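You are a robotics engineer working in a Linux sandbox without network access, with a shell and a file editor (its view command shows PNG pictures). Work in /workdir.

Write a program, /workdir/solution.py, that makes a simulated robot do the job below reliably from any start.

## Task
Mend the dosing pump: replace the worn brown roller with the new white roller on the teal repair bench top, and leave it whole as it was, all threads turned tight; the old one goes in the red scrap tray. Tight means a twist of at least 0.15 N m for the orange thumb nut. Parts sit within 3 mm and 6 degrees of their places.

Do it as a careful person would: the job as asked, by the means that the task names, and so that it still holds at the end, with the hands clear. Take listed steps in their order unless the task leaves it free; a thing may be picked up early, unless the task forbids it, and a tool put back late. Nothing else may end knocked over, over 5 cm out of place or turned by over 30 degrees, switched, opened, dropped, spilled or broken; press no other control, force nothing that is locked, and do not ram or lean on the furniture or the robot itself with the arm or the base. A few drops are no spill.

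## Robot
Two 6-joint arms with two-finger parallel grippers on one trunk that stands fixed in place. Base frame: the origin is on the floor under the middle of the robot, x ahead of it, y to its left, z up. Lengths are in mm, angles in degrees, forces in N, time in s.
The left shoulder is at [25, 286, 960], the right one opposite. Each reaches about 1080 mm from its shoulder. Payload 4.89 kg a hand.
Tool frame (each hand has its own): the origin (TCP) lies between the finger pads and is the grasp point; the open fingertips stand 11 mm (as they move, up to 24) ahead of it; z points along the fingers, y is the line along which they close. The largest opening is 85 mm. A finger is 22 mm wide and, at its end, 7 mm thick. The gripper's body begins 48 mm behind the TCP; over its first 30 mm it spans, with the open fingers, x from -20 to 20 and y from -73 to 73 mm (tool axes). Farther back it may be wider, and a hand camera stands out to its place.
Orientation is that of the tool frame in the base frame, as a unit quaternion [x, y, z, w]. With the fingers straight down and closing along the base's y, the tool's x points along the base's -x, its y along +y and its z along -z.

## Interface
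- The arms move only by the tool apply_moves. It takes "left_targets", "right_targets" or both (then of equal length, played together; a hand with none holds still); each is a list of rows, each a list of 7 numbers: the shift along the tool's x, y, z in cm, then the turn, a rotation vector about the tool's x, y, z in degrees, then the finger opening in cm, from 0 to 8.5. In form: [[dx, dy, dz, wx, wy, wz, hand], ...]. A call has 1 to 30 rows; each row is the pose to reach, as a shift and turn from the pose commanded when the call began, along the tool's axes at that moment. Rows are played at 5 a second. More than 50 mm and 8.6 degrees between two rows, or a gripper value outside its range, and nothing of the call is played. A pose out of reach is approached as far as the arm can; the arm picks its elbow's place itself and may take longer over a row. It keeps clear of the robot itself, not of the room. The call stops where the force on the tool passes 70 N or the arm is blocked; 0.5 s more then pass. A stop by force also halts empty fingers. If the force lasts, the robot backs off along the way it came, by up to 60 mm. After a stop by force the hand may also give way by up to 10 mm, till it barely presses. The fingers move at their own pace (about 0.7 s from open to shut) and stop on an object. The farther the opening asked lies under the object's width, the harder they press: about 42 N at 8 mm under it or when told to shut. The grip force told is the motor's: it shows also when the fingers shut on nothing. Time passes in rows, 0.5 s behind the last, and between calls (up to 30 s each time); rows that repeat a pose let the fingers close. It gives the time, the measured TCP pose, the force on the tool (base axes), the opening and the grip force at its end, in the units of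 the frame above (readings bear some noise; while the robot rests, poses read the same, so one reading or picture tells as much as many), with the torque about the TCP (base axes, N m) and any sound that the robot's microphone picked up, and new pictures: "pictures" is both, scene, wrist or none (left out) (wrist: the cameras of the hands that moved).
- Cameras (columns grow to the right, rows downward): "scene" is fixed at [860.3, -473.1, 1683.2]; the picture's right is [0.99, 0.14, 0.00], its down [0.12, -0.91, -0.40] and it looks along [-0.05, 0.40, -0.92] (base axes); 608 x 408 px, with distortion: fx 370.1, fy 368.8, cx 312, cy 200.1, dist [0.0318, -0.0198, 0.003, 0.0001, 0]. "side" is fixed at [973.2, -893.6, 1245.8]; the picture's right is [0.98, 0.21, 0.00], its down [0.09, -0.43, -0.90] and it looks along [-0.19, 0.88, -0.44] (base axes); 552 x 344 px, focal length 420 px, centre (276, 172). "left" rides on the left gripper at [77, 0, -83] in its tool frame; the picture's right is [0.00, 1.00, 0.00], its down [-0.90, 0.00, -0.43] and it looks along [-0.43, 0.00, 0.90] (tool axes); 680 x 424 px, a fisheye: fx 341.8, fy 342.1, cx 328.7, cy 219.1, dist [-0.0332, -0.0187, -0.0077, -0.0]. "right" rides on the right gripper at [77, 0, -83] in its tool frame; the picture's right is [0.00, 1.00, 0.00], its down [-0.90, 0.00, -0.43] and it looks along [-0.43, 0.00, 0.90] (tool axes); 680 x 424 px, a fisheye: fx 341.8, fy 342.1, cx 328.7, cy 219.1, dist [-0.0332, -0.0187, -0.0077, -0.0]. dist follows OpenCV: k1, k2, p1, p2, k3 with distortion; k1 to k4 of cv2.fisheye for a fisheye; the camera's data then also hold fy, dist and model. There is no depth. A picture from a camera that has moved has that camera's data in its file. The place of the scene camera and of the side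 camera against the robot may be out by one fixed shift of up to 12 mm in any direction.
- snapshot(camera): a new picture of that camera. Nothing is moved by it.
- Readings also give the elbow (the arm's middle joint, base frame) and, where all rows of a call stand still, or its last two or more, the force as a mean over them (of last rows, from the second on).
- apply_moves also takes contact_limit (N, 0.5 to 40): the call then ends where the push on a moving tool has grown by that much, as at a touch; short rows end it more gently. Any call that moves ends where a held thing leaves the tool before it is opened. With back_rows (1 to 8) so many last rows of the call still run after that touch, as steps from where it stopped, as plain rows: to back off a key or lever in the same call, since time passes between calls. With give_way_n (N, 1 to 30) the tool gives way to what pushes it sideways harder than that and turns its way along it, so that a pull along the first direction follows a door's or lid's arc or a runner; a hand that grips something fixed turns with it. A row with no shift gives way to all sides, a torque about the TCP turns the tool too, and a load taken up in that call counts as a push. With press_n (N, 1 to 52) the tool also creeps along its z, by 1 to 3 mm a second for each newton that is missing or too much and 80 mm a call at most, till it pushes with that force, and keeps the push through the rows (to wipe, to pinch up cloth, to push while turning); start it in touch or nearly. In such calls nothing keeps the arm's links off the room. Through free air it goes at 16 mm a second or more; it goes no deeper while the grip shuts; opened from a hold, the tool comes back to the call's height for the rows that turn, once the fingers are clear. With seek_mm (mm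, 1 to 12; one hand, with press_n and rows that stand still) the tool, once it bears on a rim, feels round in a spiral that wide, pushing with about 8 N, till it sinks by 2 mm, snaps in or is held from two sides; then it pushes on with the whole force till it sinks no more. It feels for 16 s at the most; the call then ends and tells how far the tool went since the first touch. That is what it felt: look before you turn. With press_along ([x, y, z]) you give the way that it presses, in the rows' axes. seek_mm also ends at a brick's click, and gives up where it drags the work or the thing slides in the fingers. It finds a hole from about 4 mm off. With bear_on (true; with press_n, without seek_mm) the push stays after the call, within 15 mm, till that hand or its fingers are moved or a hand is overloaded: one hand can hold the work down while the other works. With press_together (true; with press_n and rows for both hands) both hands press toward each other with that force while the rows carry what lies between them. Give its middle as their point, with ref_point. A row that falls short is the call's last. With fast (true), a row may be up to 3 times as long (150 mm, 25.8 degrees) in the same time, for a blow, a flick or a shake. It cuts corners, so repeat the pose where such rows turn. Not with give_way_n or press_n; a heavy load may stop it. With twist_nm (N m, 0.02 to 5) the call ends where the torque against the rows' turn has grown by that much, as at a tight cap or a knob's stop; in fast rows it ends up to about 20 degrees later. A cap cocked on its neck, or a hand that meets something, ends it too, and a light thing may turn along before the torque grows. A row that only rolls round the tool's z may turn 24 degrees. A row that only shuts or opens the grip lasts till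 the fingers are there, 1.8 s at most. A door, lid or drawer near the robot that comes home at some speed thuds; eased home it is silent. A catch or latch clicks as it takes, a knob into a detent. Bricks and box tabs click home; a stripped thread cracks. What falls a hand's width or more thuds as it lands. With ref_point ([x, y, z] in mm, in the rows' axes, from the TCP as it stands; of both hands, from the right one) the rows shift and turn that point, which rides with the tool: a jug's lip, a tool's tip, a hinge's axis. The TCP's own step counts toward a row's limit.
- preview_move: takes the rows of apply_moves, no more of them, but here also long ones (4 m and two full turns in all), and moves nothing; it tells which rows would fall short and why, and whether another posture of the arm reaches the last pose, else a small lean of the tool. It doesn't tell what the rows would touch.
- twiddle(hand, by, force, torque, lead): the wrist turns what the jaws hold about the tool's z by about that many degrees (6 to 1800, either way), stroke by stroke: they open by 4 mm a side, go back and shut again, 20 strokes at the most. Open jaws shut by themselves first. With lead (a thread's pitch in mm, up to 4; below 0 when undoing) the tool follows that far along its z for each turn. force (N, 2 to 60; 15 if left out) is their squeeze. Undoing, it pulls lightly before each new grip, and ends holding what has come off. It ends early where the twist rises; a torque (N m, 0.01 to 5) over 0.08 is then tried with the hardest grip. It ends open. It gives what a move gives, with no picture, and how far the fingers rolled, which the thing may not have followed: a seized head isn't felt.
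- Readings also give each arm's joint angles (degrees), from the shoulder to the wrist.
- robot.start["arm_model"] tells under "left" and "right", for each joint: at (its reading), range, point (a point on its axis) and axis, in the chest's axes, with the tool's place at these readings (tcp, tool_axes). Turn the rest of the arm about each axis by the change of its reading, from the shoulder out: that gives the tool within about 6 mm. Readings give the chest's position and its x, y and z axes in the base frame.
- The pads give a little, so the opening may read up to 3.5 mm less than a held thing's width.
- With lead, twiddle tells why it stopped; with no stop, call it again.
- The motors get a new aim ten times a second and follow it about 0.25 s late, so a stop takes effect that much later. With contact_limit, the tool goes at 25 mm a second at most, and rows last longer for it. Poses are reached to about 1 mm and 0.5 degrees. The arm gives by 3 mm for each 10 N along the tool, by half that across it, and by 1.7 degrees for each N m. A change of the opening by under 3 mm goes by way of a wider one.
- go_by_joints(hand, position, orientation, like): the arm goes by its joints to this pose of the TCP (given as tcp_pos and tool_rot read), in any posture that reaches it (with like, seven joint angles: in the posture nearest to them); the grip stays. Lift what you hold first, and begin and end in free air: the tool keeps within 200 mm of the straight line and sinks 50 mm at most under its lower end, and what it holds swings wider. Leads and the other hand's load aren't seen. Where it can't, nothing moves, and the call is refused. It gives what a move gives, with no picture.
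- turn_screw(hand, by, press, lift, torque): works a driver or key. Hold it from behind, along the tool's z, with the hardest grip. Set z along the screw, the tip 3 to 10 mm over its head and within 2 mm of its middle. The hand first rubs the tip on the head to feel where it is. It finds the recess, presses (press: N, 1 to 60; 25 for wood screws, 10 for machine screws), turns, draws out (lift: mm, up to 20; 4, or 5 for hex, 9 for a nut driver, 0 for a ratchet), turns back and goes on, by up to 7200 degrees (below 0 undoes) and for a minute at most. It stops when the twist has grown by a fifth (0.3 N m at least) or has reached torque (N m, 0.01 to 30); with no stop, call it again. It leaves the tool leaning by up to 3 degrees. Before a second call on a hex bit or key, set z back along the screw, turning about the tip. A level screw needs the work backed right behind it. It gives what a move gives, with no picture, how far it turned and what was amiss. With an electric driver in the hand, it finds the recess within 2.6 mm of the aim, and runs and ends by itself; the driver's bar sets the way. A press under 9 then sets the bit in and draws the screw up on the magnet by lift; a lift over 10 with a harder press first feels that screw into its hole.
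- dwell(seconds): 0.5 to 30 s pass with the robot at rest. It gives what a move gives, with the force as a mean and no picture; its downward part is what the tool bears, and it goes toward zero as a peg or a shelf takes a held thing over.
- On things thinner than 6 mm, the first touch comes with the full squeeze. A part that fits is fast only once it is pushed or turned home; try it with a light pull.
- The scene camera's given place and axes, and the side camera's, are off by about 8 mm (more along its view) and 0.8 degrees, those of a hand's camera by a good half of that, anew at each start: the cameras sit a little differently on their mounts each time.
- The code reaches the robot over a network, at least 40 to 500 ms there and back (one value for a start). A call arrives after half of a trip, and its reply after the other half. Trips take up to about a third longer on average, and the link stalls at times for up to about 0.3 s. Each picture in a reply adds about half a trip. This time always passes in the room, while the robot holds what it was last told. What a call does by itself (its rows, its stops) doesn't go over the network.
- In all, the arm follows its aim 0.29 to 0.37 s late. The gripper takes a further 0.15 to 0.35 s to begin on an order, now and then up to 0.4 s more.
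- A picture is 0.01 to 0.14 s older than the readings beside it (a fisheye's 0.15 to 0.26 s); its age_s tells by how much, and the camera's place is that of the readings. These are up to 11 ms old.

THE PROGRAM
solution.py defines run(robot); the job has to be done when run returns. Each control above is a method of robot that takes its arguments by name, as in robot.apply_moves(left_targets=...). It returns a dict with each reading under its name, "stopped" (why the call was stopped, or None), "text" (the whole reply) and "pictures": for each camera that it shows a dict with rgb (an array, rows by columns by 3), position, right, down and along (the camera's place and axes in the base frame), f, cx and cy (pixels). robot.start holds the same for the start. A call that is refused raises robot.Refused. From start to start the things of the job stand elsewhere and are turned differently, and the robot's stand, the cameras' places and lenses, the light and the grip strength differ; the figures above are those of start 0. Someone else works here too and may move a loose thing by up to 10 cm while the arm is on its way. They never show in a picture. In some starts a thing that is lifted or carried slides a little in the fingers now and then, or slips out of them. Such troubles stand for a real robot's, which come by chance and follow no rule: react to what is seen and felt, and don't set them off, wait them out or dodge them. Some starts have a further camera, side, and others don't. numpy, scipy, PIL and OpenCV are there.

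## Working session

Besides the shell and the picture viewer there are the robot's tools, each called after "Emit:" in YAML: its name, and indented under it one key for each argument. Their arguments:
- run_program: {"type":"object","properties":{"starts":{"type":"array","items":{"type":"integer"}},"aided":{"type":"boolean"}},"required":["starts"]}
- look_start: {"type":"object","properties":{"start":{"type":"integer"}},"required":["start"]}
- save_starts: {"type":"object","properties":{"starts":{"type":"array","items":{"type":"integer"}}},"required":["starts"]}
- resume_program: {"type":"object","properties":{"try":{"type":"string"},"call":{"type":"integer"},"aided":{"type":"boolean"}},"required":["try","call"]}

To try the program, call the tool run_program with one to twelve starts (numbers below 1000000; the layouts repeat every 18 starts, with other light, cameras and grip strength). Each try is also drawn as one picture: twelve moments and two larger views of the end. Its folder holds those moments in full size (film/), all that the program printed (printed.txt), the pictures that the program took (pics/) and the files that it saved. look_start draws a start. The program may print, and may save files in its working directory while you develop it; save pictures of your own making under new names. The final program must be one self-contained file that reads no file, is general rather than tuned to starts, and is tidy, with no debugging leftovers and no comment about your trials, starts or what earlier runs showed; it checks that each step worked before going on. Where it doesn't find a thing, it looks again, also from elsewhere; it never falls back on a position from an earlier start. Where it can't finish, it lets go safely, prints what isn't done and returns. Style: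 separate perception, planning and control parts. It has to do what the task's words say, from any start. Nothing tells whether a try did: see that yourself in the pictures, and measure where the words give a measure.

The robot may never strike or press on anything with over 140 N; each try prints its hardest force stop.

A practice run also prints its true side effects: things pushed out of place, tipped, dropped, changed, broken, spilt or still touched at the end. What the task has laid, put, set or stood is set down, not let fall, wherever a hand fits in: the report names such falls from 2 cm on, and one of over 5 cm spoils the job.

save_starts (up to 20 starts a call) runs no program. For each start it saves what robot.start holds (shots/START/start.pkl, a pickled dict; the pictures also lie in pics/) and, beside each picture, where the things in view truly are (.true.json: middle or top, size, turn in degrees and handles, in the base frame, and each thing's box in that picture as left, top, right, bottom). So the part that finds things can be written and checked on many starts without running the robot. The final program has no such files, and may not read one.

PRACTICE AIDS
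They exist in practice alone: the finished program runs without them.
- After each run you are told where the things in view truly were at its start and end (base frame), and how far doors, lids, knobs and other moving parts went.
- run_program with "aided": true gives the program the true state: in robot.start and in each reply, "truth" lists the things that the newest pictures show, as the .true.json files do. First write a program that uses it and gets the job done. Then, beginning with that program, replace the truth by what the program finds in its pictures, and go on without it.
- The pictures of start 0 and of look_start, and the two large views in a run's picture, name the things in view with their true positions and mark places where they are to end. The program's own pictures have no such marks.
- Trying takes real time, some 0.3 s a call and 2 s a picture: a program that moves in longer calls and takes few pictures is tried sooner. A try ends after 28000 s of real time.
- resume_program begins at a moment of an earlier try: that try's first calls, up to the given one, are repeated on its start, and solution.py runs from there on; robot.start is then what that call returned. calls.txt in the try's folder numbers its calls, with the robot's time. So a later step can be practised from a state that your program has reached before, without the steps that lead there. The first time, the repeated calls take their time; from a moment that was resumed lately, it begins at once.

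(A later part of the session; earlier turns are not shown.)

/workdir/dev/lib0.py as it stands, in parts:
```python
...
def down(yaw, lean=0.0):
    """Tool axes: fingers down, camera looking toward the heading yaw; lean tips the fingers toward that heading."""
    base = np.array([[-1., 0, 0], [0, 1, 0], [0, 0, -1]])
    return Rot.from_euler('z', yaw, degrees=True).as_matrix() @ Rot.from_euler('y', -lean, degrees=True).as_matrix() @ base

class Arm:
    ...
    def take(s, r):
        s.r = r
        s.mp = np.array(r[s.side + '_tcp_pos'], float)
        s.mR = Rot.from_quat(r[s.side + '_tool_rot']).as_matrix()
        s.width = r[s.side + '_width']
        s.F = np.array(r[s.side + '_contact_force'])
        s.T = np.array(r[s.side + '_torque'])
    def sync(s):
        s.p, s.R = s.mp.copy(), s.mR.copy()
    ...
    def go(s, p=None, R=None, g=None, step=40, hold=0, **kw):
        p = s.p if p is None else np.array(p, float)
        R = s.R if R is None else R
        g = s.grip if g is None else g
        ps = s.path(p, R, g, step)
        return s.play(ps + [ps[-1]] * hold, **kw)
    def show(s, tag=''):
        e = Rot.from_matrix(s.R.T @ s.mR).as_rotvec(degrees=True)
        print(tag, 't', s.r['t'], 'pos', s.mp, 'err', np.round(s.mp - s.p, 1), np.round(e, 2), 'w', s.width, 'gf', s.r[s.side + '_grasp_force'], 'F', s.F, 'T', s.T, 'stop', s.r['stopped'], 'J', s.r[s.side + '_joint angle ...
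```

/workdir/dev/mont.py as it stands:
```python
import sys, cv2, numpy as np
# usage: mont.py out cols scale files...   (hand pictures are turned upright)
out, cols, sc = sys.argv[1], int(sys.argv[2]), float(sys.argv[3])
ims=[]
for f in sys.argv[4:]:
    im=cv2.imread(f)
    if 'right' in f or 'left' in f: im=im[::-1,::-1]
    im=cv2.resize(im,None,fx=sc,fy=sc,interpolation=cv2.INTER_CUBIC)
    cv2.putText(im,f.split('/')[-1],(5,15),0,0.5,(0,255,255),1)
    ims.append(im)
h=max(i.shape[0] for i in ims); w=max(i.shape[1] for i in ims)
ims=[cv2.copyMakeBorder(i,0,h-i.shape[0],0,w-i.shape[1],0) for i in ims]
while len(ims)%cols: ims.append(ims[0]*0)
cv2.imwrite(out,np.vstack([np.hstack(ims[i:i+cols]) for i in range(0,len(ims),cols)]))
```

View /workdir/dev/m0.png

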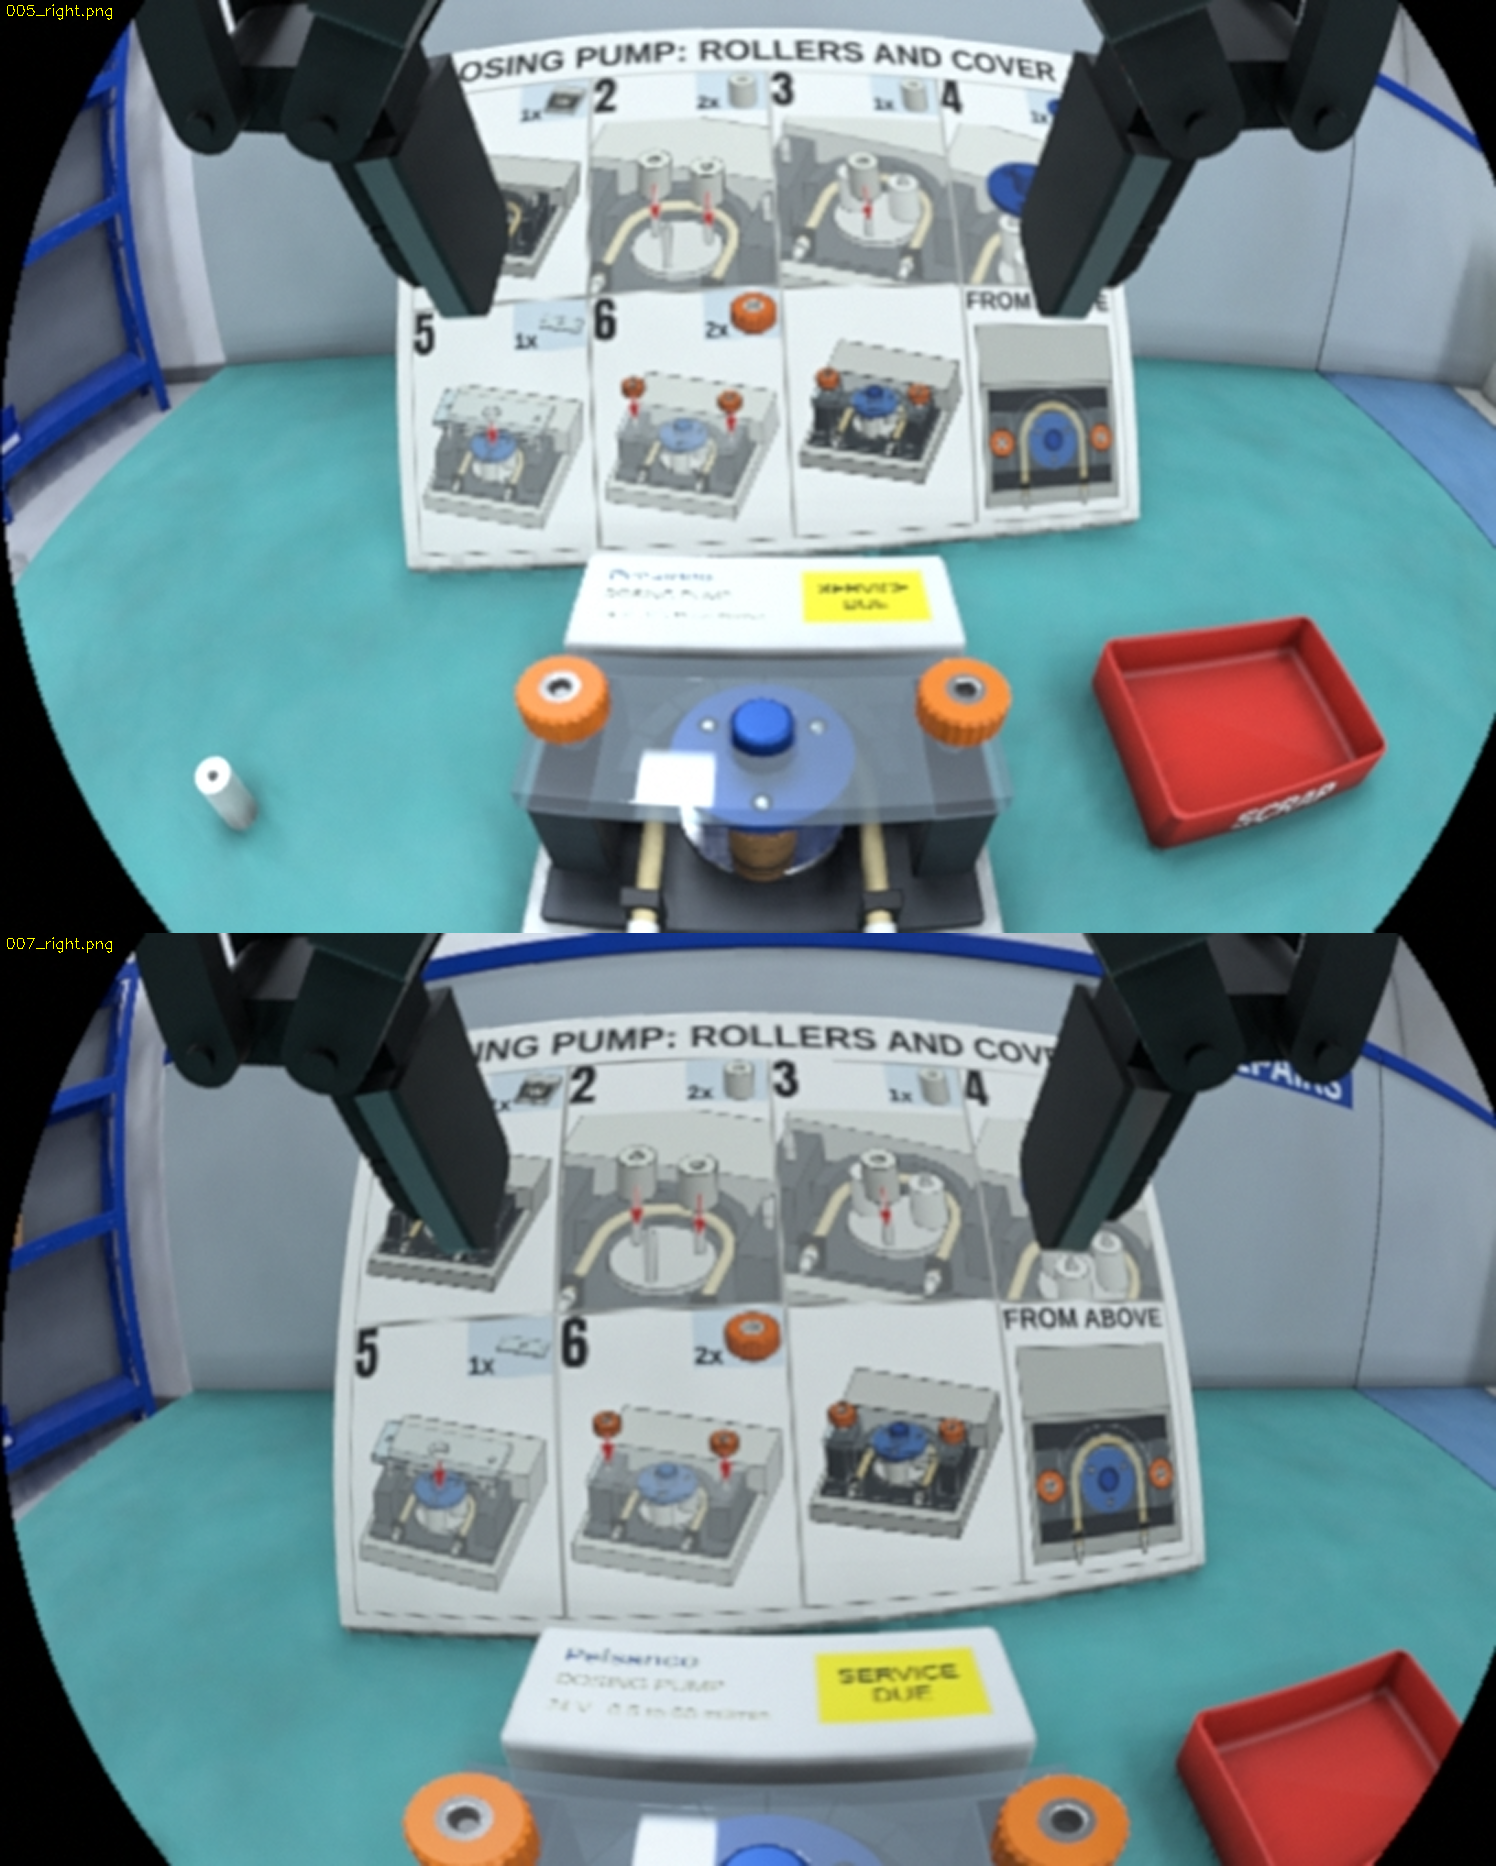

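View /workdir/dev/m1.png

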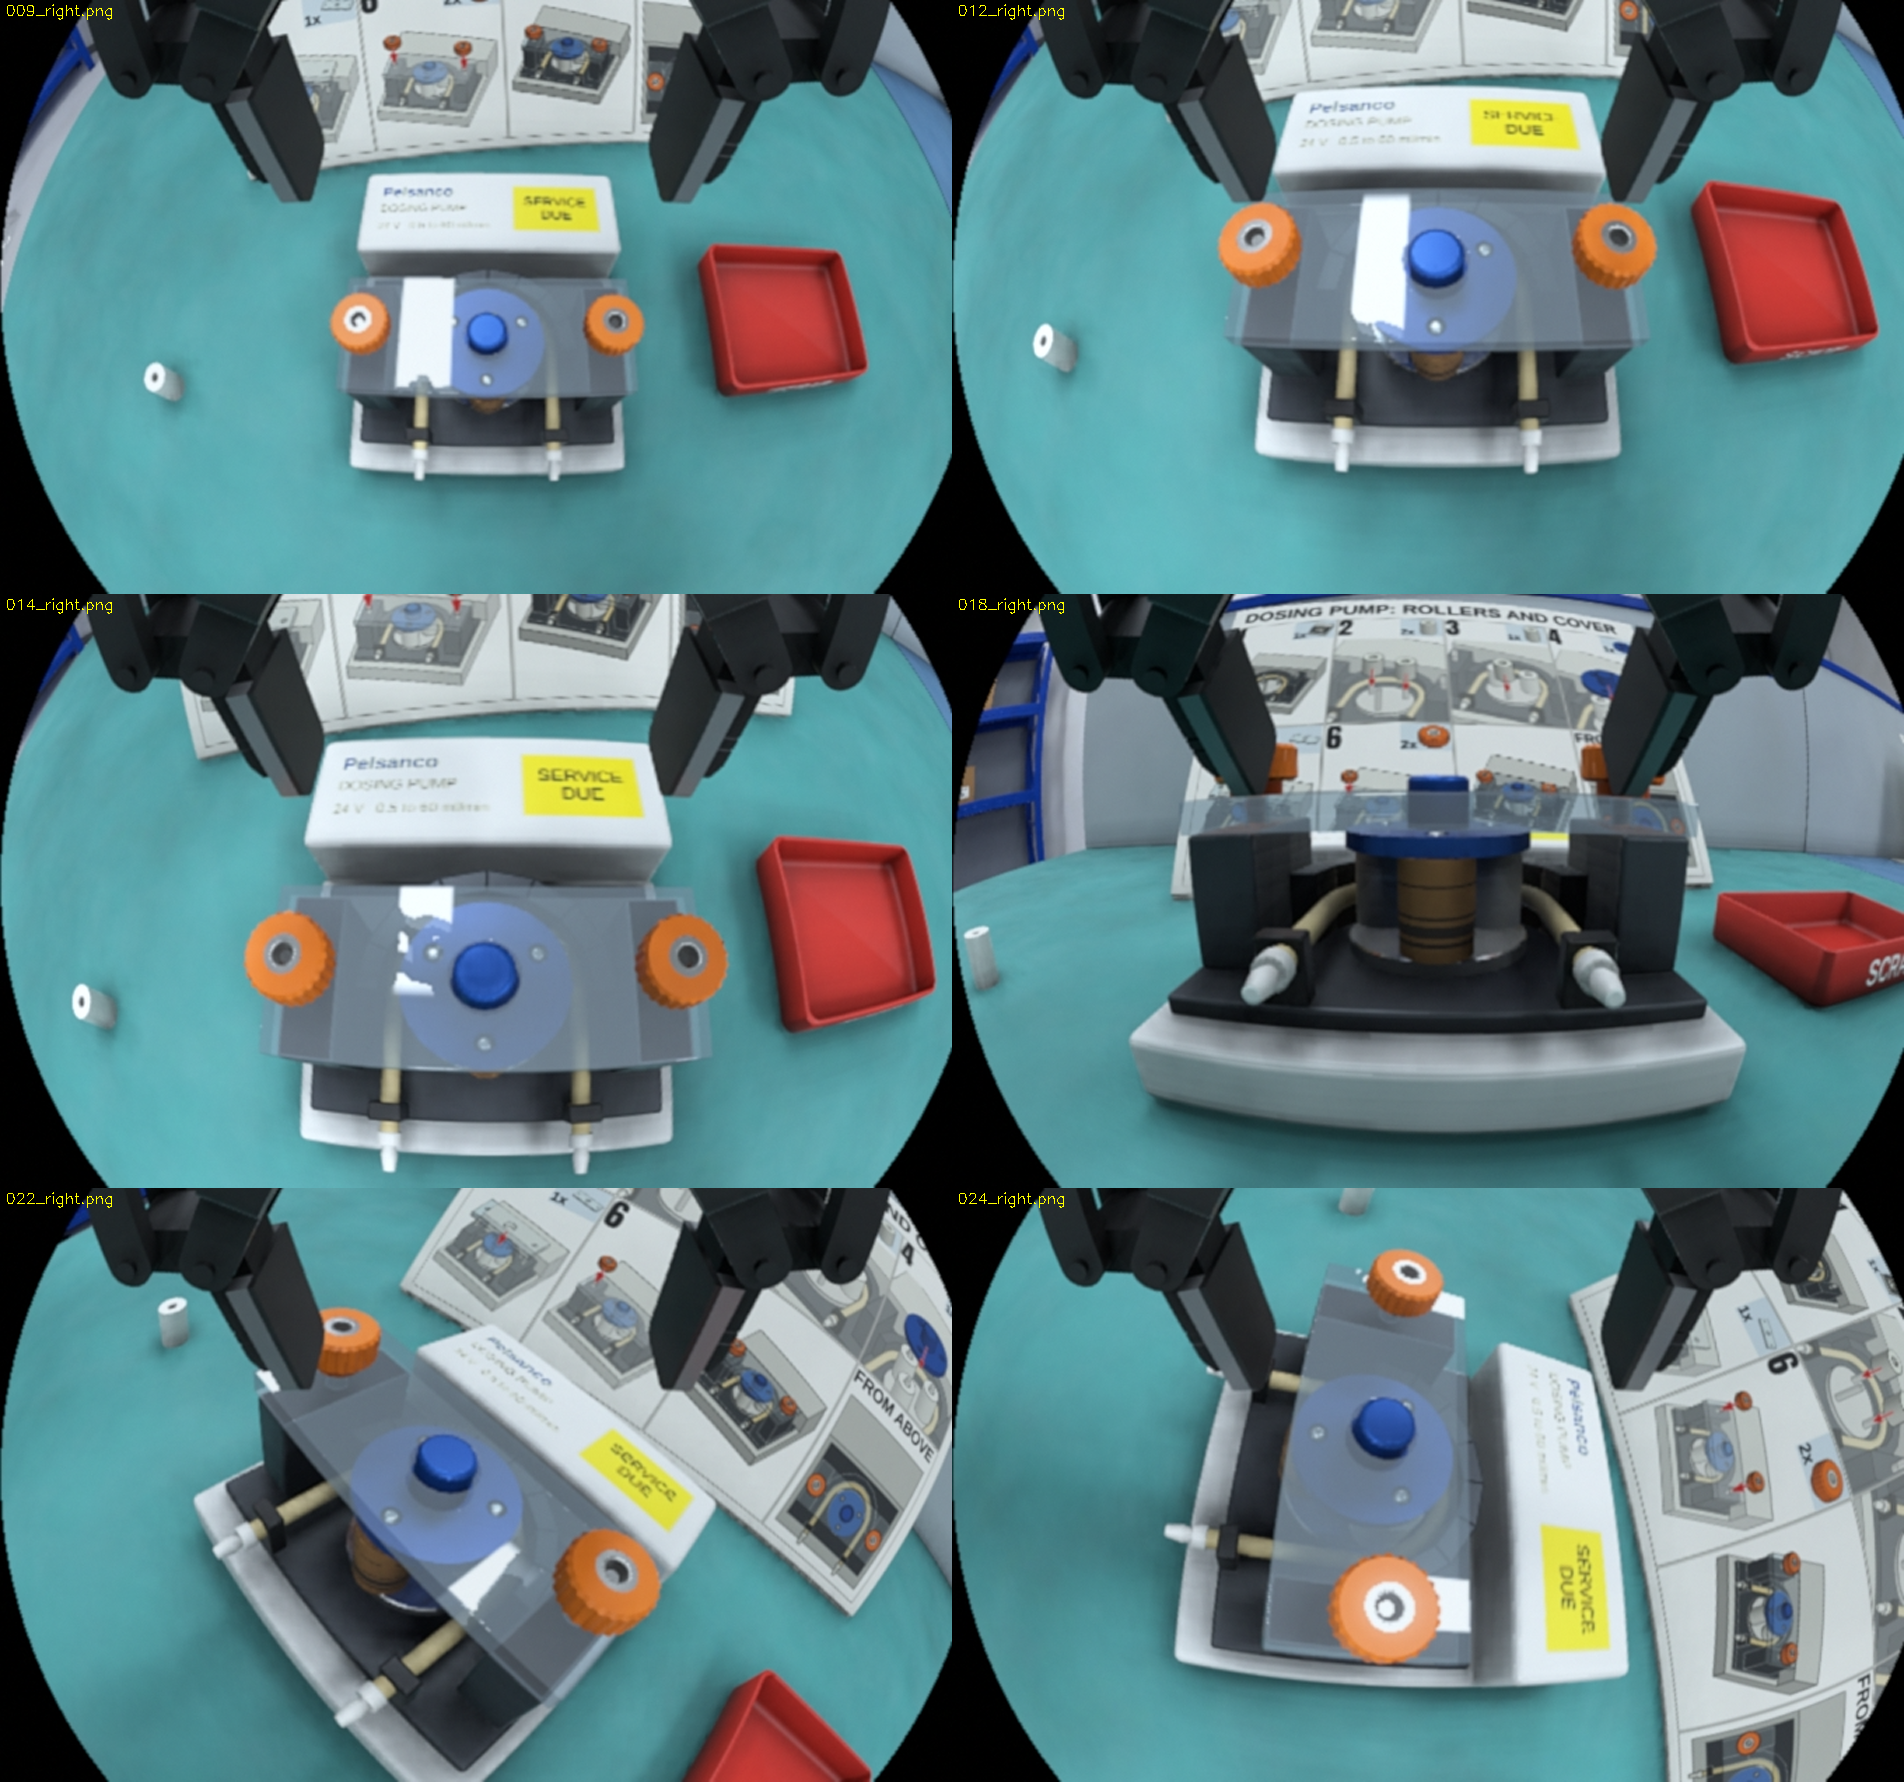

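```bash
cd /workdir; cat dev/lib0.py > solution.py; cat >> solution.py <<'E'

def brief(r):
    return ' | '.join(l for l in r['text'].split('\n') if not l.startswith(('left_','chest','right_elbow','right_tool','right_joint')))
def tr(r):
    t = r.get('truth')
    t = t['things'] if isinstance(t, dict) else t
    return [(x['name'], x.get('centre'), x.get('yaw'), x.get('tilt')) for x in t if 'nut' in x['name']]
def settle(a, p, n=3):
    p = np.array(p, float)
    for i in range(n):
        e = p - a.mp
        print('   settle', np.round(e, 1))
        if np.linalg.norm(e) < 0.25: break
        a.go(a.p + e, hold=1)

def run(robot):
    a = Arm(robot, 'right')
    a.go([740,-260,900], down(45)); a.show()
    for g in (0, 20, 26, 56, 85):
        a.go([740,-260,775], down(45), g=g, hold=4); a.show(f'g{g}')
        r = a.go([740,-260,745], step=1.5, contact_limit=3); a.show('touch'); 
        if g == 0: print(brief(r))
        r = robot.dwell(seconds=1); a.take(r); a.show('dwell')
    a.go([740,-260,900], g=40)
    n = np.array([846.4,-111.1,839])
    a.go(n + [0,0,40], hold=1); a.show(); settle(a, n + [0,0,40])
    for d in ([.3,0,0],[.3,0,0],[.3,0,0],[-.3,0,0],[-.3,0,0],[-.3,0,0],[0,.3,0],[0,.3,0],[0,-.3,0],[0,-.3,0]):
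        a.go(a.p + d, hold=1); print(np.round(a.p,1), a.mp)
    a.go(n, step=10, hold=1); a.show(); settle(a, n)
    robot.snapshot(camera='right')
    for i in range(5):
        r = robot.twiddle(hand='right', by=-720, lead=-1.0, torque=0.6); a.take(r); print(brief(r)); print({k: v for k, v in r.items() if not k.startswith(('left_','right_','chest','text','truth'))})
        r = robot.snapshot(camera='right'); print(tr(r))
        if a.r['right_grasp_force'] > 3: break
E
```

```text
(no output)
```

Emit:
run_program:
  starts: [0]
  aided: true

```text
start 0: the program ran to its end; ended at 262 s after 42 calls; force stops 0; side effects: pm nut0 is still touched; picture: runs/003_start0/film.png
truly, at the start (base frame, mm): white roller middle [714.0, -9.0, 753.0], turned -55.0 degrees; white roller middle [904.0, -156.0, 786.0], turned -45.0 degrees; blue rotor disc middle [886.0, -151.0, 809.0], turned -45.0 degrees; clear pump cover middle [886.0, -151.0, 810.0], turned -45.0 degrees; orange thumb nut middle [846.0, -111.0, 822.0], turned -45.0 degrees; orange thumb nut middle [926.0, -190.0, 822.0], turned -45.0 degrees; worn brown roller middle [873.0, -164.0, 786.0], turned -45.0 degrees; scrap top [1056.0, -278.0, 744.0], turned -45.0 degrees
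truly, at the end (base frame, mm): white roller middle [714.0, -9.0, 753.0], turned -55.0 degrees; white roller middle [904.0, -156.0, 786.0], turned -45.0 degrees; white roller middle [881.0, -133.0, 786.0], turned -45.0 degrees; blue rotor disc middle [886.0, -151.0, 809.0], turned -45.0 degrees; clear pump cover middle [886.0, -151.0, 810.0], turned -45.0 degrees; orange thumb nut middle [846.0, -111.0, 833.0], turned -43.0 degrees; orange thumb nut middle [925.0, -190.0, 822.0], turned -45.0 degrees; worn brown roller middle [872.0, -164.0, 786.0], turned -45.0 degrees; scrap top [1056.0, -278.0, 744.0], turned -45.0 degrees; dosing pump middle [902.0, -134.0, 783.0], turned -45.0 degrees; leaflet middle [1080.0, 38.0, 873.0], turned -38.0 degrees; red scrap tray middle [1056.0, -278.0, 753.0], turned -45.0 degrees
 w 84.6 gf 0.4 F [ 0.8  0.2 -0.1] T [0.03 0.03 0.  ] stop None J [2.3, 44.8, 0.0, 88.4, 133.5, 90.4, -42.7]
 t 38.2 pos [ 846.3 -111.5  880.2] err [-0.1 -0.4  1.2] [-0.09  0.21 -0.  ] w 39.9 gf 0.1 F [ 0.  -0.7 -0.1] T [ 0.   -0.01  0.02] stop None J [12.4, 55.5, 0.0, 46.1, 101.5, 90.5, -32.6]
   settle [ 0.1  0.4 -1.2]
   settle [-0.7  0.4 -0.1]
   settle [0.2 0.5 0.8]
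[ 846.3 -109.8  878.5] [ 847.  -110.8  879.1]
[ 846.6 -109.8  878.5] [ 846.9 -110.7  879.2]
[ 846.9 -109.8  878.5] [ 846.9 -110.8  879.2]
[ 846.6 -109.8  878.5] [ 846.9 -110.8  879.2]
[ 846.3 -109.8  878.5] [ 847.  -110.5  878.3]
[ 846.  -109.8  878.5] [ 847.  -110.6  878.4]
[ 846.  -109.5  878.5] [ 847.  -110.5  878.4]
[ 846.  -109.2  878.5] [ 847.  -110.6  878.4]
[ 846.  -109.5  878.5] [ 847.  -110.6  878.4]
[ 846.  -109.8  878.5] [ 847.  -110.5  878.4]
 t 53.9 pos [ 846.9 -112.7  839.5] err [ 0.5 -1.6  0.5] [-0.04  0.11 -0.  ] w 39.9 gf 0.1 F [ 0.4 -0.6 -0.6] T [-0.01  0.01 -0.01] stop None J [12.3, 57.3, 0.0, 48.7, 106.0, 90.4, -32.7]
   settle [-0.5  1.6 -0.5]
   settle [-0.3 -0.5  0.3]
   settle [-0.4 -0.5  0.2]
t: 125.2 | right_tcp_pos: [846.2, -111.0, 841.8] | right_contact_force: [0.4, -0.6, 0.0] | right_mean force: [0.11, 0.04, -0.02] | right_torque: [-0.01, -0.02, -0.01] | right_width: 39.1 | right_grasp_force: 0.1 | fingers rolled: -720.0 | strokes: 6
{'stopped': None, 't': 125.2, 'fingers rolled': -720.0, 'strokes': 6, 'pictures': {}}
[('orange thumb nut', [846.0, -111.0, 824.0], -46.0, 0), ('orange thumb nut', [926.0, -190.0, 822.0], -45.0, 0)]
t: 194.7 | right_tcp_pos: [846.0, -110.8, 844.0] | right_contact_force: [0.1, 0.4, 0.6] | right_mean force: [0.12, -0.1, 0.0] | right_torque: [0.0, -0.02, 0.01] | right_width: 39.1 | right_grasp_force: 0.1 | fingers rolled: -720.0 | strokes: 6
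{'stopped': None, 't': 194.7, 'fingers rolled': -720.0, 'strokes': 6, 'pictures': {}}
[('orange thumb nut', [846.0, -111.0, 826.0], -45.0, 0), ('orange thumb nut', [925.0, -190.0, 822.0], -45.0, 0)]
t: 261.6 | right_tcp_pos: [845.7, -110.7, 851.5] | right_contact_force: [-0.4, 0.0, 0.1] | right_torque: [-0.03, -0.01, 0.01] | right_width: 26.3 | right_grasp_force: 41.4 | fingers rolled: -720.0 | strokes: 6 | stopped: it has come off its thread and is still held
{'stopped': 'it has come off its thread and is still held', 't': 261.6, 'fingers rolled': -720.0, 'strokes': 6, 'pictures': {}}
[('orange thumb nut', [846.0, -111.0, 833.0], -43.0, 1), ('orange thumb nut', [925.0, -190.0, 822.0], -45.0, 0)]
```

```bash
cd /workdir; cut -c1-420 $(ls -d runs/* | tail -1)/printed.txt | sed 's/ J \[.*//' | head -50
```

```text
 t 2.1 pos [ 739.7 -259.3  900.2] err [-0.3  0.7  0.2] [ 0.11  0.04 -0.03] w 85.1 gf 0.0 F [ 0.3  0.3 -0.2] T [-0.02 -0.01  0.  ] stop None
g0 t 5.1 pos [ 740.9 -260.3  775.8] err [ 0.9 -0.3  0.8] [ 0.09 -0.21 -0.03] w 0.0 gf 34.2 F [ 0.5  0.4 -0.8] T [-0.02  0.    0.  ] stop None
touch t 7.8 pos [ 740.3 -260.3  764. ] err [0. 0. 0.] [0. 0. 0.] w 0.0 gf 33.4 F [ 0.5  0.2 -1.1] T [ 0.01 -0.02  0.  ] stop stopped in row 11 (right hand): the force on the tool changed by as much as was asked; the commanded pose now lies on the row's line, as far along as the tool got
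t: 7.8 | right_tcp_pos: [740.3, -260.3, 764.0] | right_contact_force: [0.5, 0.2, -1.1] | right_torque: [0.01, -0.02, 0.0] | right_width: 0.0 | right_grasp_force: 33.4 | right joints allow a turn about the tool's z of: [210.0, -130.0] | stopped in row 11 (right hand): the force on the tool changed by as much as was asked; the commanded pose now lies on the row's line, as far along as the tool got
dwell t 9.4 pos [ 740.4 -260.3  764. ] err [0.1 0.  0. ] [0. 0. 0.] w 0.0 gf 33.4 F [0.3 0.1 1.7] T [ 0.02 -0.02  0.  ] stop None
g20 t 11.1 pos [ 739.8 -259.3  774.8] err [-0.2  0.7 -0.2] [-0.19  0.17 -0.03] w 19.8 gf 0.2 F [ 0.1  0.2 -0.8] T [-0.04 -0.01 -0.01] stop None
touch t 13.6 pos [ 739.8 -259.6  764.1] err [0. 0. 0.] [0. 0. 0.] w 19.8 gf 0.0 F [-0.3 -0.2  0.6] T [-0.03 -0.05  0.01] stop stopped in row 10 (right hand): the force on the tool changed by as much as was asked; the commanded pose now lies on the row's line, as far along as the tool got
dwell t 15.1 pos [ 739.8 -259.6  764.1] err [0. 0. 0.] [0. 0. 0.] w 19.8 gf 0.1 F [-0.2  0.2 -0.2] T [-0.01  0.04 -0.02] stop None
g26 t 16.8 pos [ 740.  -260.4  774.7] err [ 0.  -0.4 -0.3] [ 0.09 -0.21 -0.03] w 26.1 gf 0.0 F [-0.2 -0.3  0.2] T [ 0.02 -0.02  0.01] stop None
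touch t 19.4 pos [ 740.  -260.   763.7] err [0. 0. 0.] [0. 0. 0.] w 26.1 gf 0.0 F [0.  1.1 0.5] T [0.   0.05 0.  ] stop stopped in row 10 (right hand): the force on the tool changed by as much as was asked; the commanded pose now lies on the row's line, as far along as the tool got
dwell t 21.0 pos [ 740.  -260.   763.8] err [0.  0.  0.1] [0. 0. 0.] w 26.1 gf 0.0 F [ 0.5  0.4 -0.1] T [ 0.   -0.01 -0.02] stop None
g56 t 22.7 pos [ 740.1 -260.2  775. ] err [ 0.1 -0.2  0. ] [-0.19  0.17 -0.03] w 55.9 gf 0.1 F [-0.1  0.3  0. ] T [-0.02  0.01  0.01] stop None
touch t 25.8 pos [ 740.1 -260.   759.9] err [0. 0. 0.] [0. 0. 0.] w 55.9 gf 0.0 F [-0.1  0.2  0.8] T [-0.02 -0.07  0.01] stop stopped in row 13 (right hand): the force on the tool changed by as much as was asked; the commanded pose now lies on the row's line, as far along as the tool got
dwell t 27.3 pos [ 740.1 -260.   759.9] err [0. 0. 0.] [0. 0. 0.] w 55.9 gf 0.0 F [-0.2  0.7  0.9] T [-0.02 -0.02  0.01] stop None
g85 t 29.0 pos [ 740.  -260.1  774.4] err [ 0.  -0.1 -0.6] [ 0.47  0.07 -0.03] w 84.8 gf 0.0 F [ 0.9 -1.1 -0.5] T [0.01 0.03 0.  ] stop None
touch t 33.3 pos [ 740.5 -260.   751.3] err [0. 0. 0.] [0. 0. 0.] w 85.1 gf 0.6 F [-0.2 -0.6  0.9] T [0.04 0.02 0.02] stop stopped in row 19 (right hand): the force on the tool changed by as much as was asked; the commanded pose now lies on the row's line, as far along as the tool got
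dwell t 34.8 pos [ 740.5 -260.   751.4] err [0.  0.  0.1] [0. 0. 0.] w 84.6 gf 0.4 F [ 0.8  0.2 -0.1] T [0.03 0.03 0.  ] stop None
 t 38.2 pos [ 846.3 -111.5  880.2] err [-0.1 -0.4  1.2] [-0.09  0.21 -0.  ] w 39.9 gf 0.1 F [ 0.  -0.7 -0.1] T [ 0.   -0.01  0.02] stop None
   settle [ 0.1  0.4 -1.2]
   settle [-0.7  0.4 -0.1]
   settle [0.2 0.5 0.8]
[ 846.3 -109.8  878.5] [ 847.  -110.8  879.1]
[ 846.6 -109.8  878.5] [ 846.9 -110.7  879.2]
[ 846.9 -109.8  878.5] [ 846.9 -110.8  879.2]
[ 846.6 -109.8  878.5] [ 846.9 -110.8  879.2]
[ 846.3 -109.8  878.5] [ 847.  -110.5  878.3]
[ 846.  -109.8  878.5] [ 847.  -110.6  878.4]
[ 846.  -109.5  878.5] [ 847.  -110.5  878.4]
[ 846.  -109.2  878.5] [ 847.  -110.6  878.4]
[ 846.  -109.5  878.5] [ 847.  -110.6  878.4]
[ 846.  -109.8  878.5] [ 847.  -110.5  878.4]
 t 53.9 pos [ 846.9 -112.7  839.5] err [ 0.5 -1.6  0.5] [-0.04  0.11 -0.  ] w 39.9 gf 0.1 F [ 0.4 -0.6 -0.6] T [-0.01  0.01 -0.01] stop None
   settle [-0.5  1.6 -0.5]
   settle [-0.3 -0.5  0.3]
   settle [-0.4 -0.5  0.2]
t: 125.2 | right_tcp_pos: [846.2, -111.0, 841.8] | right_contact_force: [0.4, -0.6, 0.0] | right_mean force: [0.11, 0.04, -0.02] | right_torque: [-0.01, -0.02, -0.01] | right_width: 39.1 | right_grasp_force: 0.1 | fingers rolled: -720.0 | strokes: 6
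{'stopped': None, 't': 125.2, 'fingers rolled': -720.0, 'strokes': 6, 'pictures': {}}
[('orange thumb nut', [846.0, -111.0, 824.0], -46.0, 0), ('orange thumb nut', [926.0, -190.0, 822.0], -45.0, 0)]
t: 194.7 | right_tcp_pos: [846.0, -110.8, 844.0] | right_contact_force: [0.1, 0.4, 0.6] | right_mean force: [0.12, -0.1, 0.0] | right_torque: [0.0, -0.02, 0.01] | right_width: 39.1 | right_grasp_force: 0.1 | fingers rolled: -720.0 | strokes: 6
{'stopped': None, 't': 194.7, 'fingers rolled': -720.0, 'strokes': 6, 'pictures': {}}
[('orange thumb nut', [846.0, -111.0, 826.0], -45.0, 0), ('orange thumb nut', [925.0, -190.0, 822.0], -45.0, 0)]
t: 261.6 | right_tcp_pos: [845.7, -110.7, 851.5] | right_contact_force: [-0.4, 0.0, 0.1] | right_torque: [-0.03, -0.01, 0.01] | right_width: 26.3 | right_grasp_force: 41.4 | fingers rolled: -720.0 | strokes: 6 | stopped: it has come off its thread and is still held
{'stopped': 'it has come off its thread and is still held', 't': 261.6, 'fingers rolled': -720.0, 'strokes': 6, 'pictures': {}}
[('orange thumb nut', [846.0, -111.0, 833.0], -43.0, 1), ('orange thumb nut', [925.0, -190.0, 822.0], -45.0, 0)]
```

```bash
cd /workdir; cat >> dev/lib0.py <<'E'

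def brief(r):
    return ' | '.join(l.replace('right_','') for l in r['text'].split('\n') if not l.startswith(('left_','chest','right_elbow','right_tool','right_joint','right joints')))
def tr(r, key=''):
    t = r.get('truth')
    t = t['things'] if isinstance(t, dict) else t
    return [(x['name'], x.get('centre'), x.get('yaw'), x.get('tilt')) for x in t if key in x['name'] and 'centre' in x]
def settle(a, p, n=3):
    p = np.array(p, float)
    for i in range(n):
        e = p - a.mp
        if np.linalg.norm(e) < 0.4: break
        a.go(a.p + 0.8 * e, hold=1)
    print('   settled', np.round(p - a.mp, 1))
def snap(robot, key=None):
    r = robot.snapshot(camera='right')
    if key is not None: print('   truth', tr(r, key))
    return r
E
sed -i "s/, 'J', s.r\[s.side + '_joint angles'\])/)/; s/'stop', s.r\['stopped'\]/'stop', (s.r['stopped'] or '')[:70]/" dev/lib0.py
cat dev/lib0.py > solution.py; cat >> solution.py <<'E'

def run(robot):
    a = Arm(robot, 'right'); a.grip = 0
    a.show()
    snap(robot, 'nut')
    a.go(a.p + [0,0,25], step=10); a.show(); snap(robot, 'nut')
    a.go(a.p + [0,0,0], down(45)); a.show(); snap(robot, 'nut')
    P1 = np.array([740,-200,0.])
    a.go(P1 + [0,0,870]); a.go(P1 + [0,0,780], hold=1); snap(robot, 'nut')
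    a.go(P1 + [0,0,755], step=1.5, contact_limit=3); a.show('set')
    a.go(g=45, hold=4); a.show('open'); snap(robot, 'nut')
    a.go(a.p + [0,0,40]); snap(robot, 'nut')
    n = np.array([925.2,-190.3,839])
    a.go(P1 + [0,0,880]); a.go(n + [0,0,40], g=40, hold=1); settle(a, n + [0,0,40]); snap(robot)
    a.go(n, step=10, hold=1); a.show(); settle(a, n); snap(robot)
    t0 = time.time()
    for i in range(3):
        r = robot.twiddle(hand='right', by=-1800, lead=-1.0, torque=0.6); a.take(r); a.sync(); print(brief(r), time.time() - t0)
        snap(robot, 'nut')
        if a.r['right_grasp_force'] > 3: break
    a.grip = 0
    a.go(a.p + [0,0,25], step=10); a.show(); snap(robot, 'nut')
    a.go(a.p + [0,0,0], down(45)); a.show(); snap(robot, 'nut')
    P2 = np.array([850,-320,0.])
    a.go(P2 + [0,0,870]); a.go(P2 + [0,0,780], hold=1); snap(robot, 'nut')
    a.go(P2 + [0,0,755], step=1.5, contact_limit=3); a.show('set')
    a.go(g=45, hold=4); a.show('open'); snap(robot, 'nut')
    a.go(a.p + [0,0,40]); snap(robot, 'nut')
    a.go(P2 + [0,0,880])
    c = np.array([885.6,-150.8,0])
    a.go(c + [0,0,880], g=85, hold=1); snap(robot, '')
    a.go(c + [0,0,880], down(135), hold=1); snap(robot)
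    a.go(c + [0,0,880], down(-45), hold=1); snap(robot); a.show()
E
```

```text
(no output)
```

Emit:
resume_program:
  try: "003_start0"
  call: 41
  aided: true

```text
start 0: the program ran to its end; ended at 502 s after 49 calls; force stops 0; side effects: none; picture: runs/004_start0/film.png
truly, at the start (base frame, mm): white roller middle [714.0, -9.0, 753.0], turned -55.0 degrees; white roller middle [904.0, -156.0, 786.0], turned -45.0 degrees; blue rotor disc middle [886.0, -151.0, 809.0], turned -45.0 degrees; clear pump cover middle [886.0, -151.0, 810.0], turned -45.0 degrees; orange thumb nut middle [846.0, -111.0, 822.0], turned -45.0 degrees; orange thumb nut middle [926.0, -190.0, 822.0], turned -45.0 degrees; worn brown roller middle [873.0, -164.0, 786.0], turned -45.0 degrees; scrap top [1056.0, -278.0, 744.0], turned -45.0 degrees
truly, at the end (base frame, mm): white roller middle [714.0, -9.0, 753.0], turned -55.0 degrees; white roller middle [904.0, -156.0, 786.0], turned -45.0 degrees; white roller middle [881.0, -133.0, 786.0], turned -45.0 degrees; blue rotor disc middle [886.0, -151.0, 809.0], turned -45.0 degrees; clear pump cover middle [886.0, -151.0, 810.0], turned -45.0 degrees; orange thumb nut middle [741.0, -200.0, 747.0], turned -43.0 degrees; orange thumb nut middle [850.0, -321.0, 747.0], turned -44.0 degrees; worn brown roller middle [872.0, -164.0, 786.0], turned -45.0 degrees; scrap top [1056.0, -278.0, 744.0], turned -45.0 degrees; dosing pump middle [902.0, -134.0, 783.0], turned -45.0 degrees; red scrap tray middle [1056.0, -278.0, 753.0], turned -45.0 degrees; leaflet middle [1080.0, 38.0, 873.0], turned -38.0 degrees
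0.0] | torque: [0.0, -0.04, 0.02] | width: 38.3 | grasp_force: 0.0 | fingers rolled: -720.0 | strokes: 5 412.46962547302246
   truth [('orange thumb nut', [741.0, -200.0, 747.0], -43.0, 0), ('orange thumb nut', [925.0, -190.0, 826.0], 63.0, 0)]
t: 474.8 | tcp_pos: [925.3, -189.8, 850.0] | contact_force: [0.2, -0.6, -0.4] | torque: [-0.03, 0.05, 0.0] | width: 26.1 | grasp_force: 42.3 | fingers rolled: -720.0 | strokes: 5 | stopped: it has come off its thread and is still held 619.3395280838013
   truth [('orange thumb nut', [741.0, -200.0, 747.0], -43.0, 0), ('orange thumb nut', [925.0, -190.0, 833.0], 65.0, 2)]
 t 476.1 pos [ 925.5 -190.   875.2] err [ 0.2 -0.2  0.2] [0. 0. 0.] w 26.1 gf 41.9 F [-0.3  1.  -1.1] T [ 0.    0.01 -0.05] stop 
   truth [('orange thumb nut', [741.0, -200.0, 747.0], -43.0, 0), ('orange thumb nut', [926.0, -190.0, 859.0], 65.0, 2)]
 t 479.7 pos [ 925.4 -190.1  874.9] err [ 0.1 -0.3 -0.1] [-0.11 -0.04 -0.13] w 26.1 gf 41.8 F [ 0.2 -0.4 -0.5] T [ 0.05 -0.01  0.01] stop 
   truth [('orange thumb nut', [741.0, -200.0, 747.0], -43.0, 0), ('orange thumb nut', [925.0, -190.0, 858.0], -44.0, 2)]
   truth [('orange thumb nut', [741.0, -200.0, 747.0], -43.0, 0), ('orange thumb nut', [849.0, -320.0, 764.0], -44.0, 2)]
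set t 486.0 pos [ 849.9 -320.9  764.3] err [0. 0. 0.] [0. 0. 0.] w 26.1 gf 41.7 F [-1.1 -0.7  1.3] T [0.   0.03 0.  ] stop stopped in row 13 (right hand): the force on the tool changed by as mu
open t 488.1 pos [ 849.9 -320.9  764.3] err [0. 0. 0.] [0. 0. 0.] w 45.4 gf 0.0 F [-0.3 -0.3 -0.4] T [-0.04 -0.02  0.01] stop 
   truth [('orange thumb nut', [741.0, -200.0, 747.0], -43.0, 0), ('orange thumb nut', [850.0, -321.0, 747.0], -44.0, 0)]
   truth [('orange thumb nut', [741.0, -200.0, 747.0], -43.0, 0), ('orange thumb nut', [850.0, -321.0, 747.0], -44.0, 0)]
   truth [('white roller', [714.0, -9.0, 753.0], -55.0, 0), ('white roller', [904.0, -156.0, 786.0], -45.0, 0), ('blue rotor disc', [886.0, -151.0, 809.0], -45.0, 0), ('clear pump cover', [886.0, -151.0, 810.0], -45.0, 0), ('orange thumb nut', [741.0, -200.0, 747.0], -43.0, 0), ('orange thumb nut', [850.0, -321.0, 747.0], -44.0, 0), ('worn brown roller', [872.0, -164.0, 786.0], -45.0, 0), ('dosing pump', [902.0, -134.0, 783.0], -45.0, 0), ('red scrap tray', [1056.0, -278.0, 753.0], -45.0, 0), ('leaflet', [1080.0, 38.0, 873.0], -38.0, 0)]
 t 501.4 pos [ 885.7 -149.9  879.5] err [ 0.1  0.9 -0.5] [-0.09 -0.21  0.18] w 85.1 gf 0.0 F [-0.3 -0.6 -0.6] T [ 0.02  0.   -0.01] stop
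```

```bash
cd /workdir; ls runs; R=$(ls -d runs/* | tail -1); cut -c1-300 $R/printed.txt | head -24; ls $R/pics/*png | xargs -n1 basename | tr '\n' ' '; tail -3 $R/calls.txt
```

```text
002_start0
003_start0
004_start0
 t 259.7 pos [ 845.5 -111.4  853.2] err [0. 0. 0.] [0. 0. 0.] w 26.1 gf 41.6 F [ 0.3  0.2 -0.3] T [-0.01 -0.01  0.  ] stop it has come off its thread and is still held
   truth [('orange thumb nut', [846.0, -111.0, 834.0], -44.0, 0), ('orange thumb nut', [926.0, -190.0, 822.0], -45.0, 0)]
 t 261.1 pos [ 845.4 -111.6  877.5] err [-0.1 -0.2 -0.7] [0. 0. 0.] w 26.1 gf 41.8 F [ 0.5 -0.8 -0.8] T [ 0.   -0.02 -0.02] stop 
   truth [('orange thumb nut', [846.0, -111.0, 858.0], -44.0, 0), ('orange thumb nut', [926.0, -190.0, 822.0], -45.0, 0)]
 t 262.0 pos [ 845.5 -111.6  877.6] err [ 0.  -0.2 -0.6] [ 0.41 -0.08 -0.18] w 26.1 gf 42.0 F [ 0.3 -0.8 -0.2] T [-0.01 -0.01  0.01] stop 
   truth [('orange thumb nut', [846.0, -111.0, 858.0], -43.0, 1), ('orange thumb nut', [926.0, -190.0, 822.0], -45.0, 0)]
   truth [('orange thumb nut', [740.0, -200.0, 760.0], -43.0, 1), ('orange thumb nut', [926.0, -190.0, 822.0], -45.0, 0)]
set t 268.1 pos [ 740.2 -200.5  767.3] err [0. 0. 0.] [0. 0. 0.] w 26.1 gf 41.7 F [ 0.5 -0.4 -0.2] T [0.05 0.01 0.  ] stop stopped in row 11 (right hand): the force on the tool changed by as mu
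open t 270.2 pos [ 740.2 -200.5  767.2] err [ 0.   0.  -0.1] [0. 0. 0.] w 44.9 gf 0.1 F [-0.2 -0.1 -0.1] T [ 0.03 -0.04 -0.02] stop 
   truth [('orange thumb nut', [741.0, -200.0, 747.0], -43.0, 0), ('orange thumb nut', [926.0, -190.0, 822.0], -45.0, 0)]
   truth [('orange thumb nut', [741.0, -200.0, 747.0], -43.0, 0), ('orange thumb nut', [926.0, -190.0, 822.0], -45.0, 0)]
   settled [0.2 0.  0.7]
 t 279.2 pos [ 925.5 -190.   838.3] err [ 0.3  0.3 -0.7] [0. 0. 0.] w 39.5 gf 0.0 F [-0.5 -0.1 -0.2] T [-0.01  0.01  0.03] stop 
   settled [0.1 0.1 0.2]
t: 351.2 | tcp_pos: [925.2, -190.6, 841.4] | contact_force: [0.0, -0.9, 0.0] | mean force: [-0.17, -0.04, -0.03] | torque: [-0.01, 0.02, 0.03] | width: 38.3 | grasp_force: 0.1 | fingers rolled: -830.0 | strokes: 6 197.23271894454956
   truth [('orange thumb nut', [741.0, -200.0, 747.0], -43.0, 0), ('orange thumb nut', [925.0, -190.0, 824.0], 64.0, 0)]
t: 414.5 | tcp_pos: [925.8, -190.4, 843.0] | contact_force: [1.0, -0.7, -0.3] | mean force: [0.04, 0.16, 0.0] | torque: [0.0, -0.04, 0.02] | width: 38.3 | grasp_force: 0.0 | fingers rolled: -720.0 | strokes: 5 412.46962547302246
   truth [('orange thumb nut', [741.0, -200.0, 747.0], -43.0, 0), ('orange thumb nut', [925.0, -190.0, 826.0], 63.0, 0)]
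t: 474.8 | tcp_pos: [925.3, -189.8, 850.0] | contact_force: [0.2, -0.6, -0.4] | torque: [-0.03, 0.05, 0.0] | width: 26.1 | grasp_force: 42.3 | fingers rolled: -720.0 | strokes: 5 | stopped: it has come off its thread and is still held 619.3395280838013
   truth [('orange thumb nut', [741.0, -200.0, 747.0], -43.0, 0), ('orange thumb nut', [925.0, -190.0, 833.0], 65.0, 2)]
 t 476.1 pos [ 925.5 -190.   875.2] err [ 0.2 -0.2  0.2] [0. 0. 0.] w 26.1 gf 41.9 F [-0.3  1.  -1.1] T [ 0.    0.01 -0.05] stop 
   truth [('orange thumb nut', [741.0, -200.0, 747.0], -43.0, 0), ('orange thumb nut', [926.0, -190.0, 859.0], 65.0, 2)]
 t 479.7 pos [ 925.4 -190.1  874.9] err [ 0.1 -0.3 -0.1] [-0.11 -0.04 -0.13] w 26.1 gf 41.8 F [ 0.2 -0.4 -0.5] T [ 0.05 -0.01  0.01] stop 
   truth [('orange thumb nut', [741.0, -200.0, 747.0], -43.0, 0), ('orange thumb nut', [925.0, -190.0, 858.0], -44.0, 2)]
056_right.png 058_right.png 060_right.png 063_right.png 066_right.png 068_right.png 075_right.png 080_right.png 083_right.png 086_right.png 089_right.png 091_right.png 093_right.png 096_right.png 099_right.png 101_right.png 104_right.png 106_right.png 109_right.png 88 495.9 s snapshot
89 501.4 s apply_moves
90 501.5 s snapshot
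```

```bash
cd /workdir; P=runs/004_start0/pics; ls $P/*.png | head -8 | tr '\n' ' '; python3 dev/mont.py dev/m1.png 3 0.95 $P/056_right.png $P/060_right.png $P/063_right.png $P/066_right.png $P/068_right.png $P/080_right.png $P/104_right.png $P/106_right.png $P/109_right.png
```

```text
runs/004_start0/pics/056_right.png runs/004_start0/pics/058_right.png runs/004_start0/pics/060_right.png runs/004_start0/pics/063_right.png runs/004_start0/pics/066_right.png runs/004_start0/pics/068_right.png runs/004_start0/pics/075_right.png runs/004_start0/pics/080_right.png 
```

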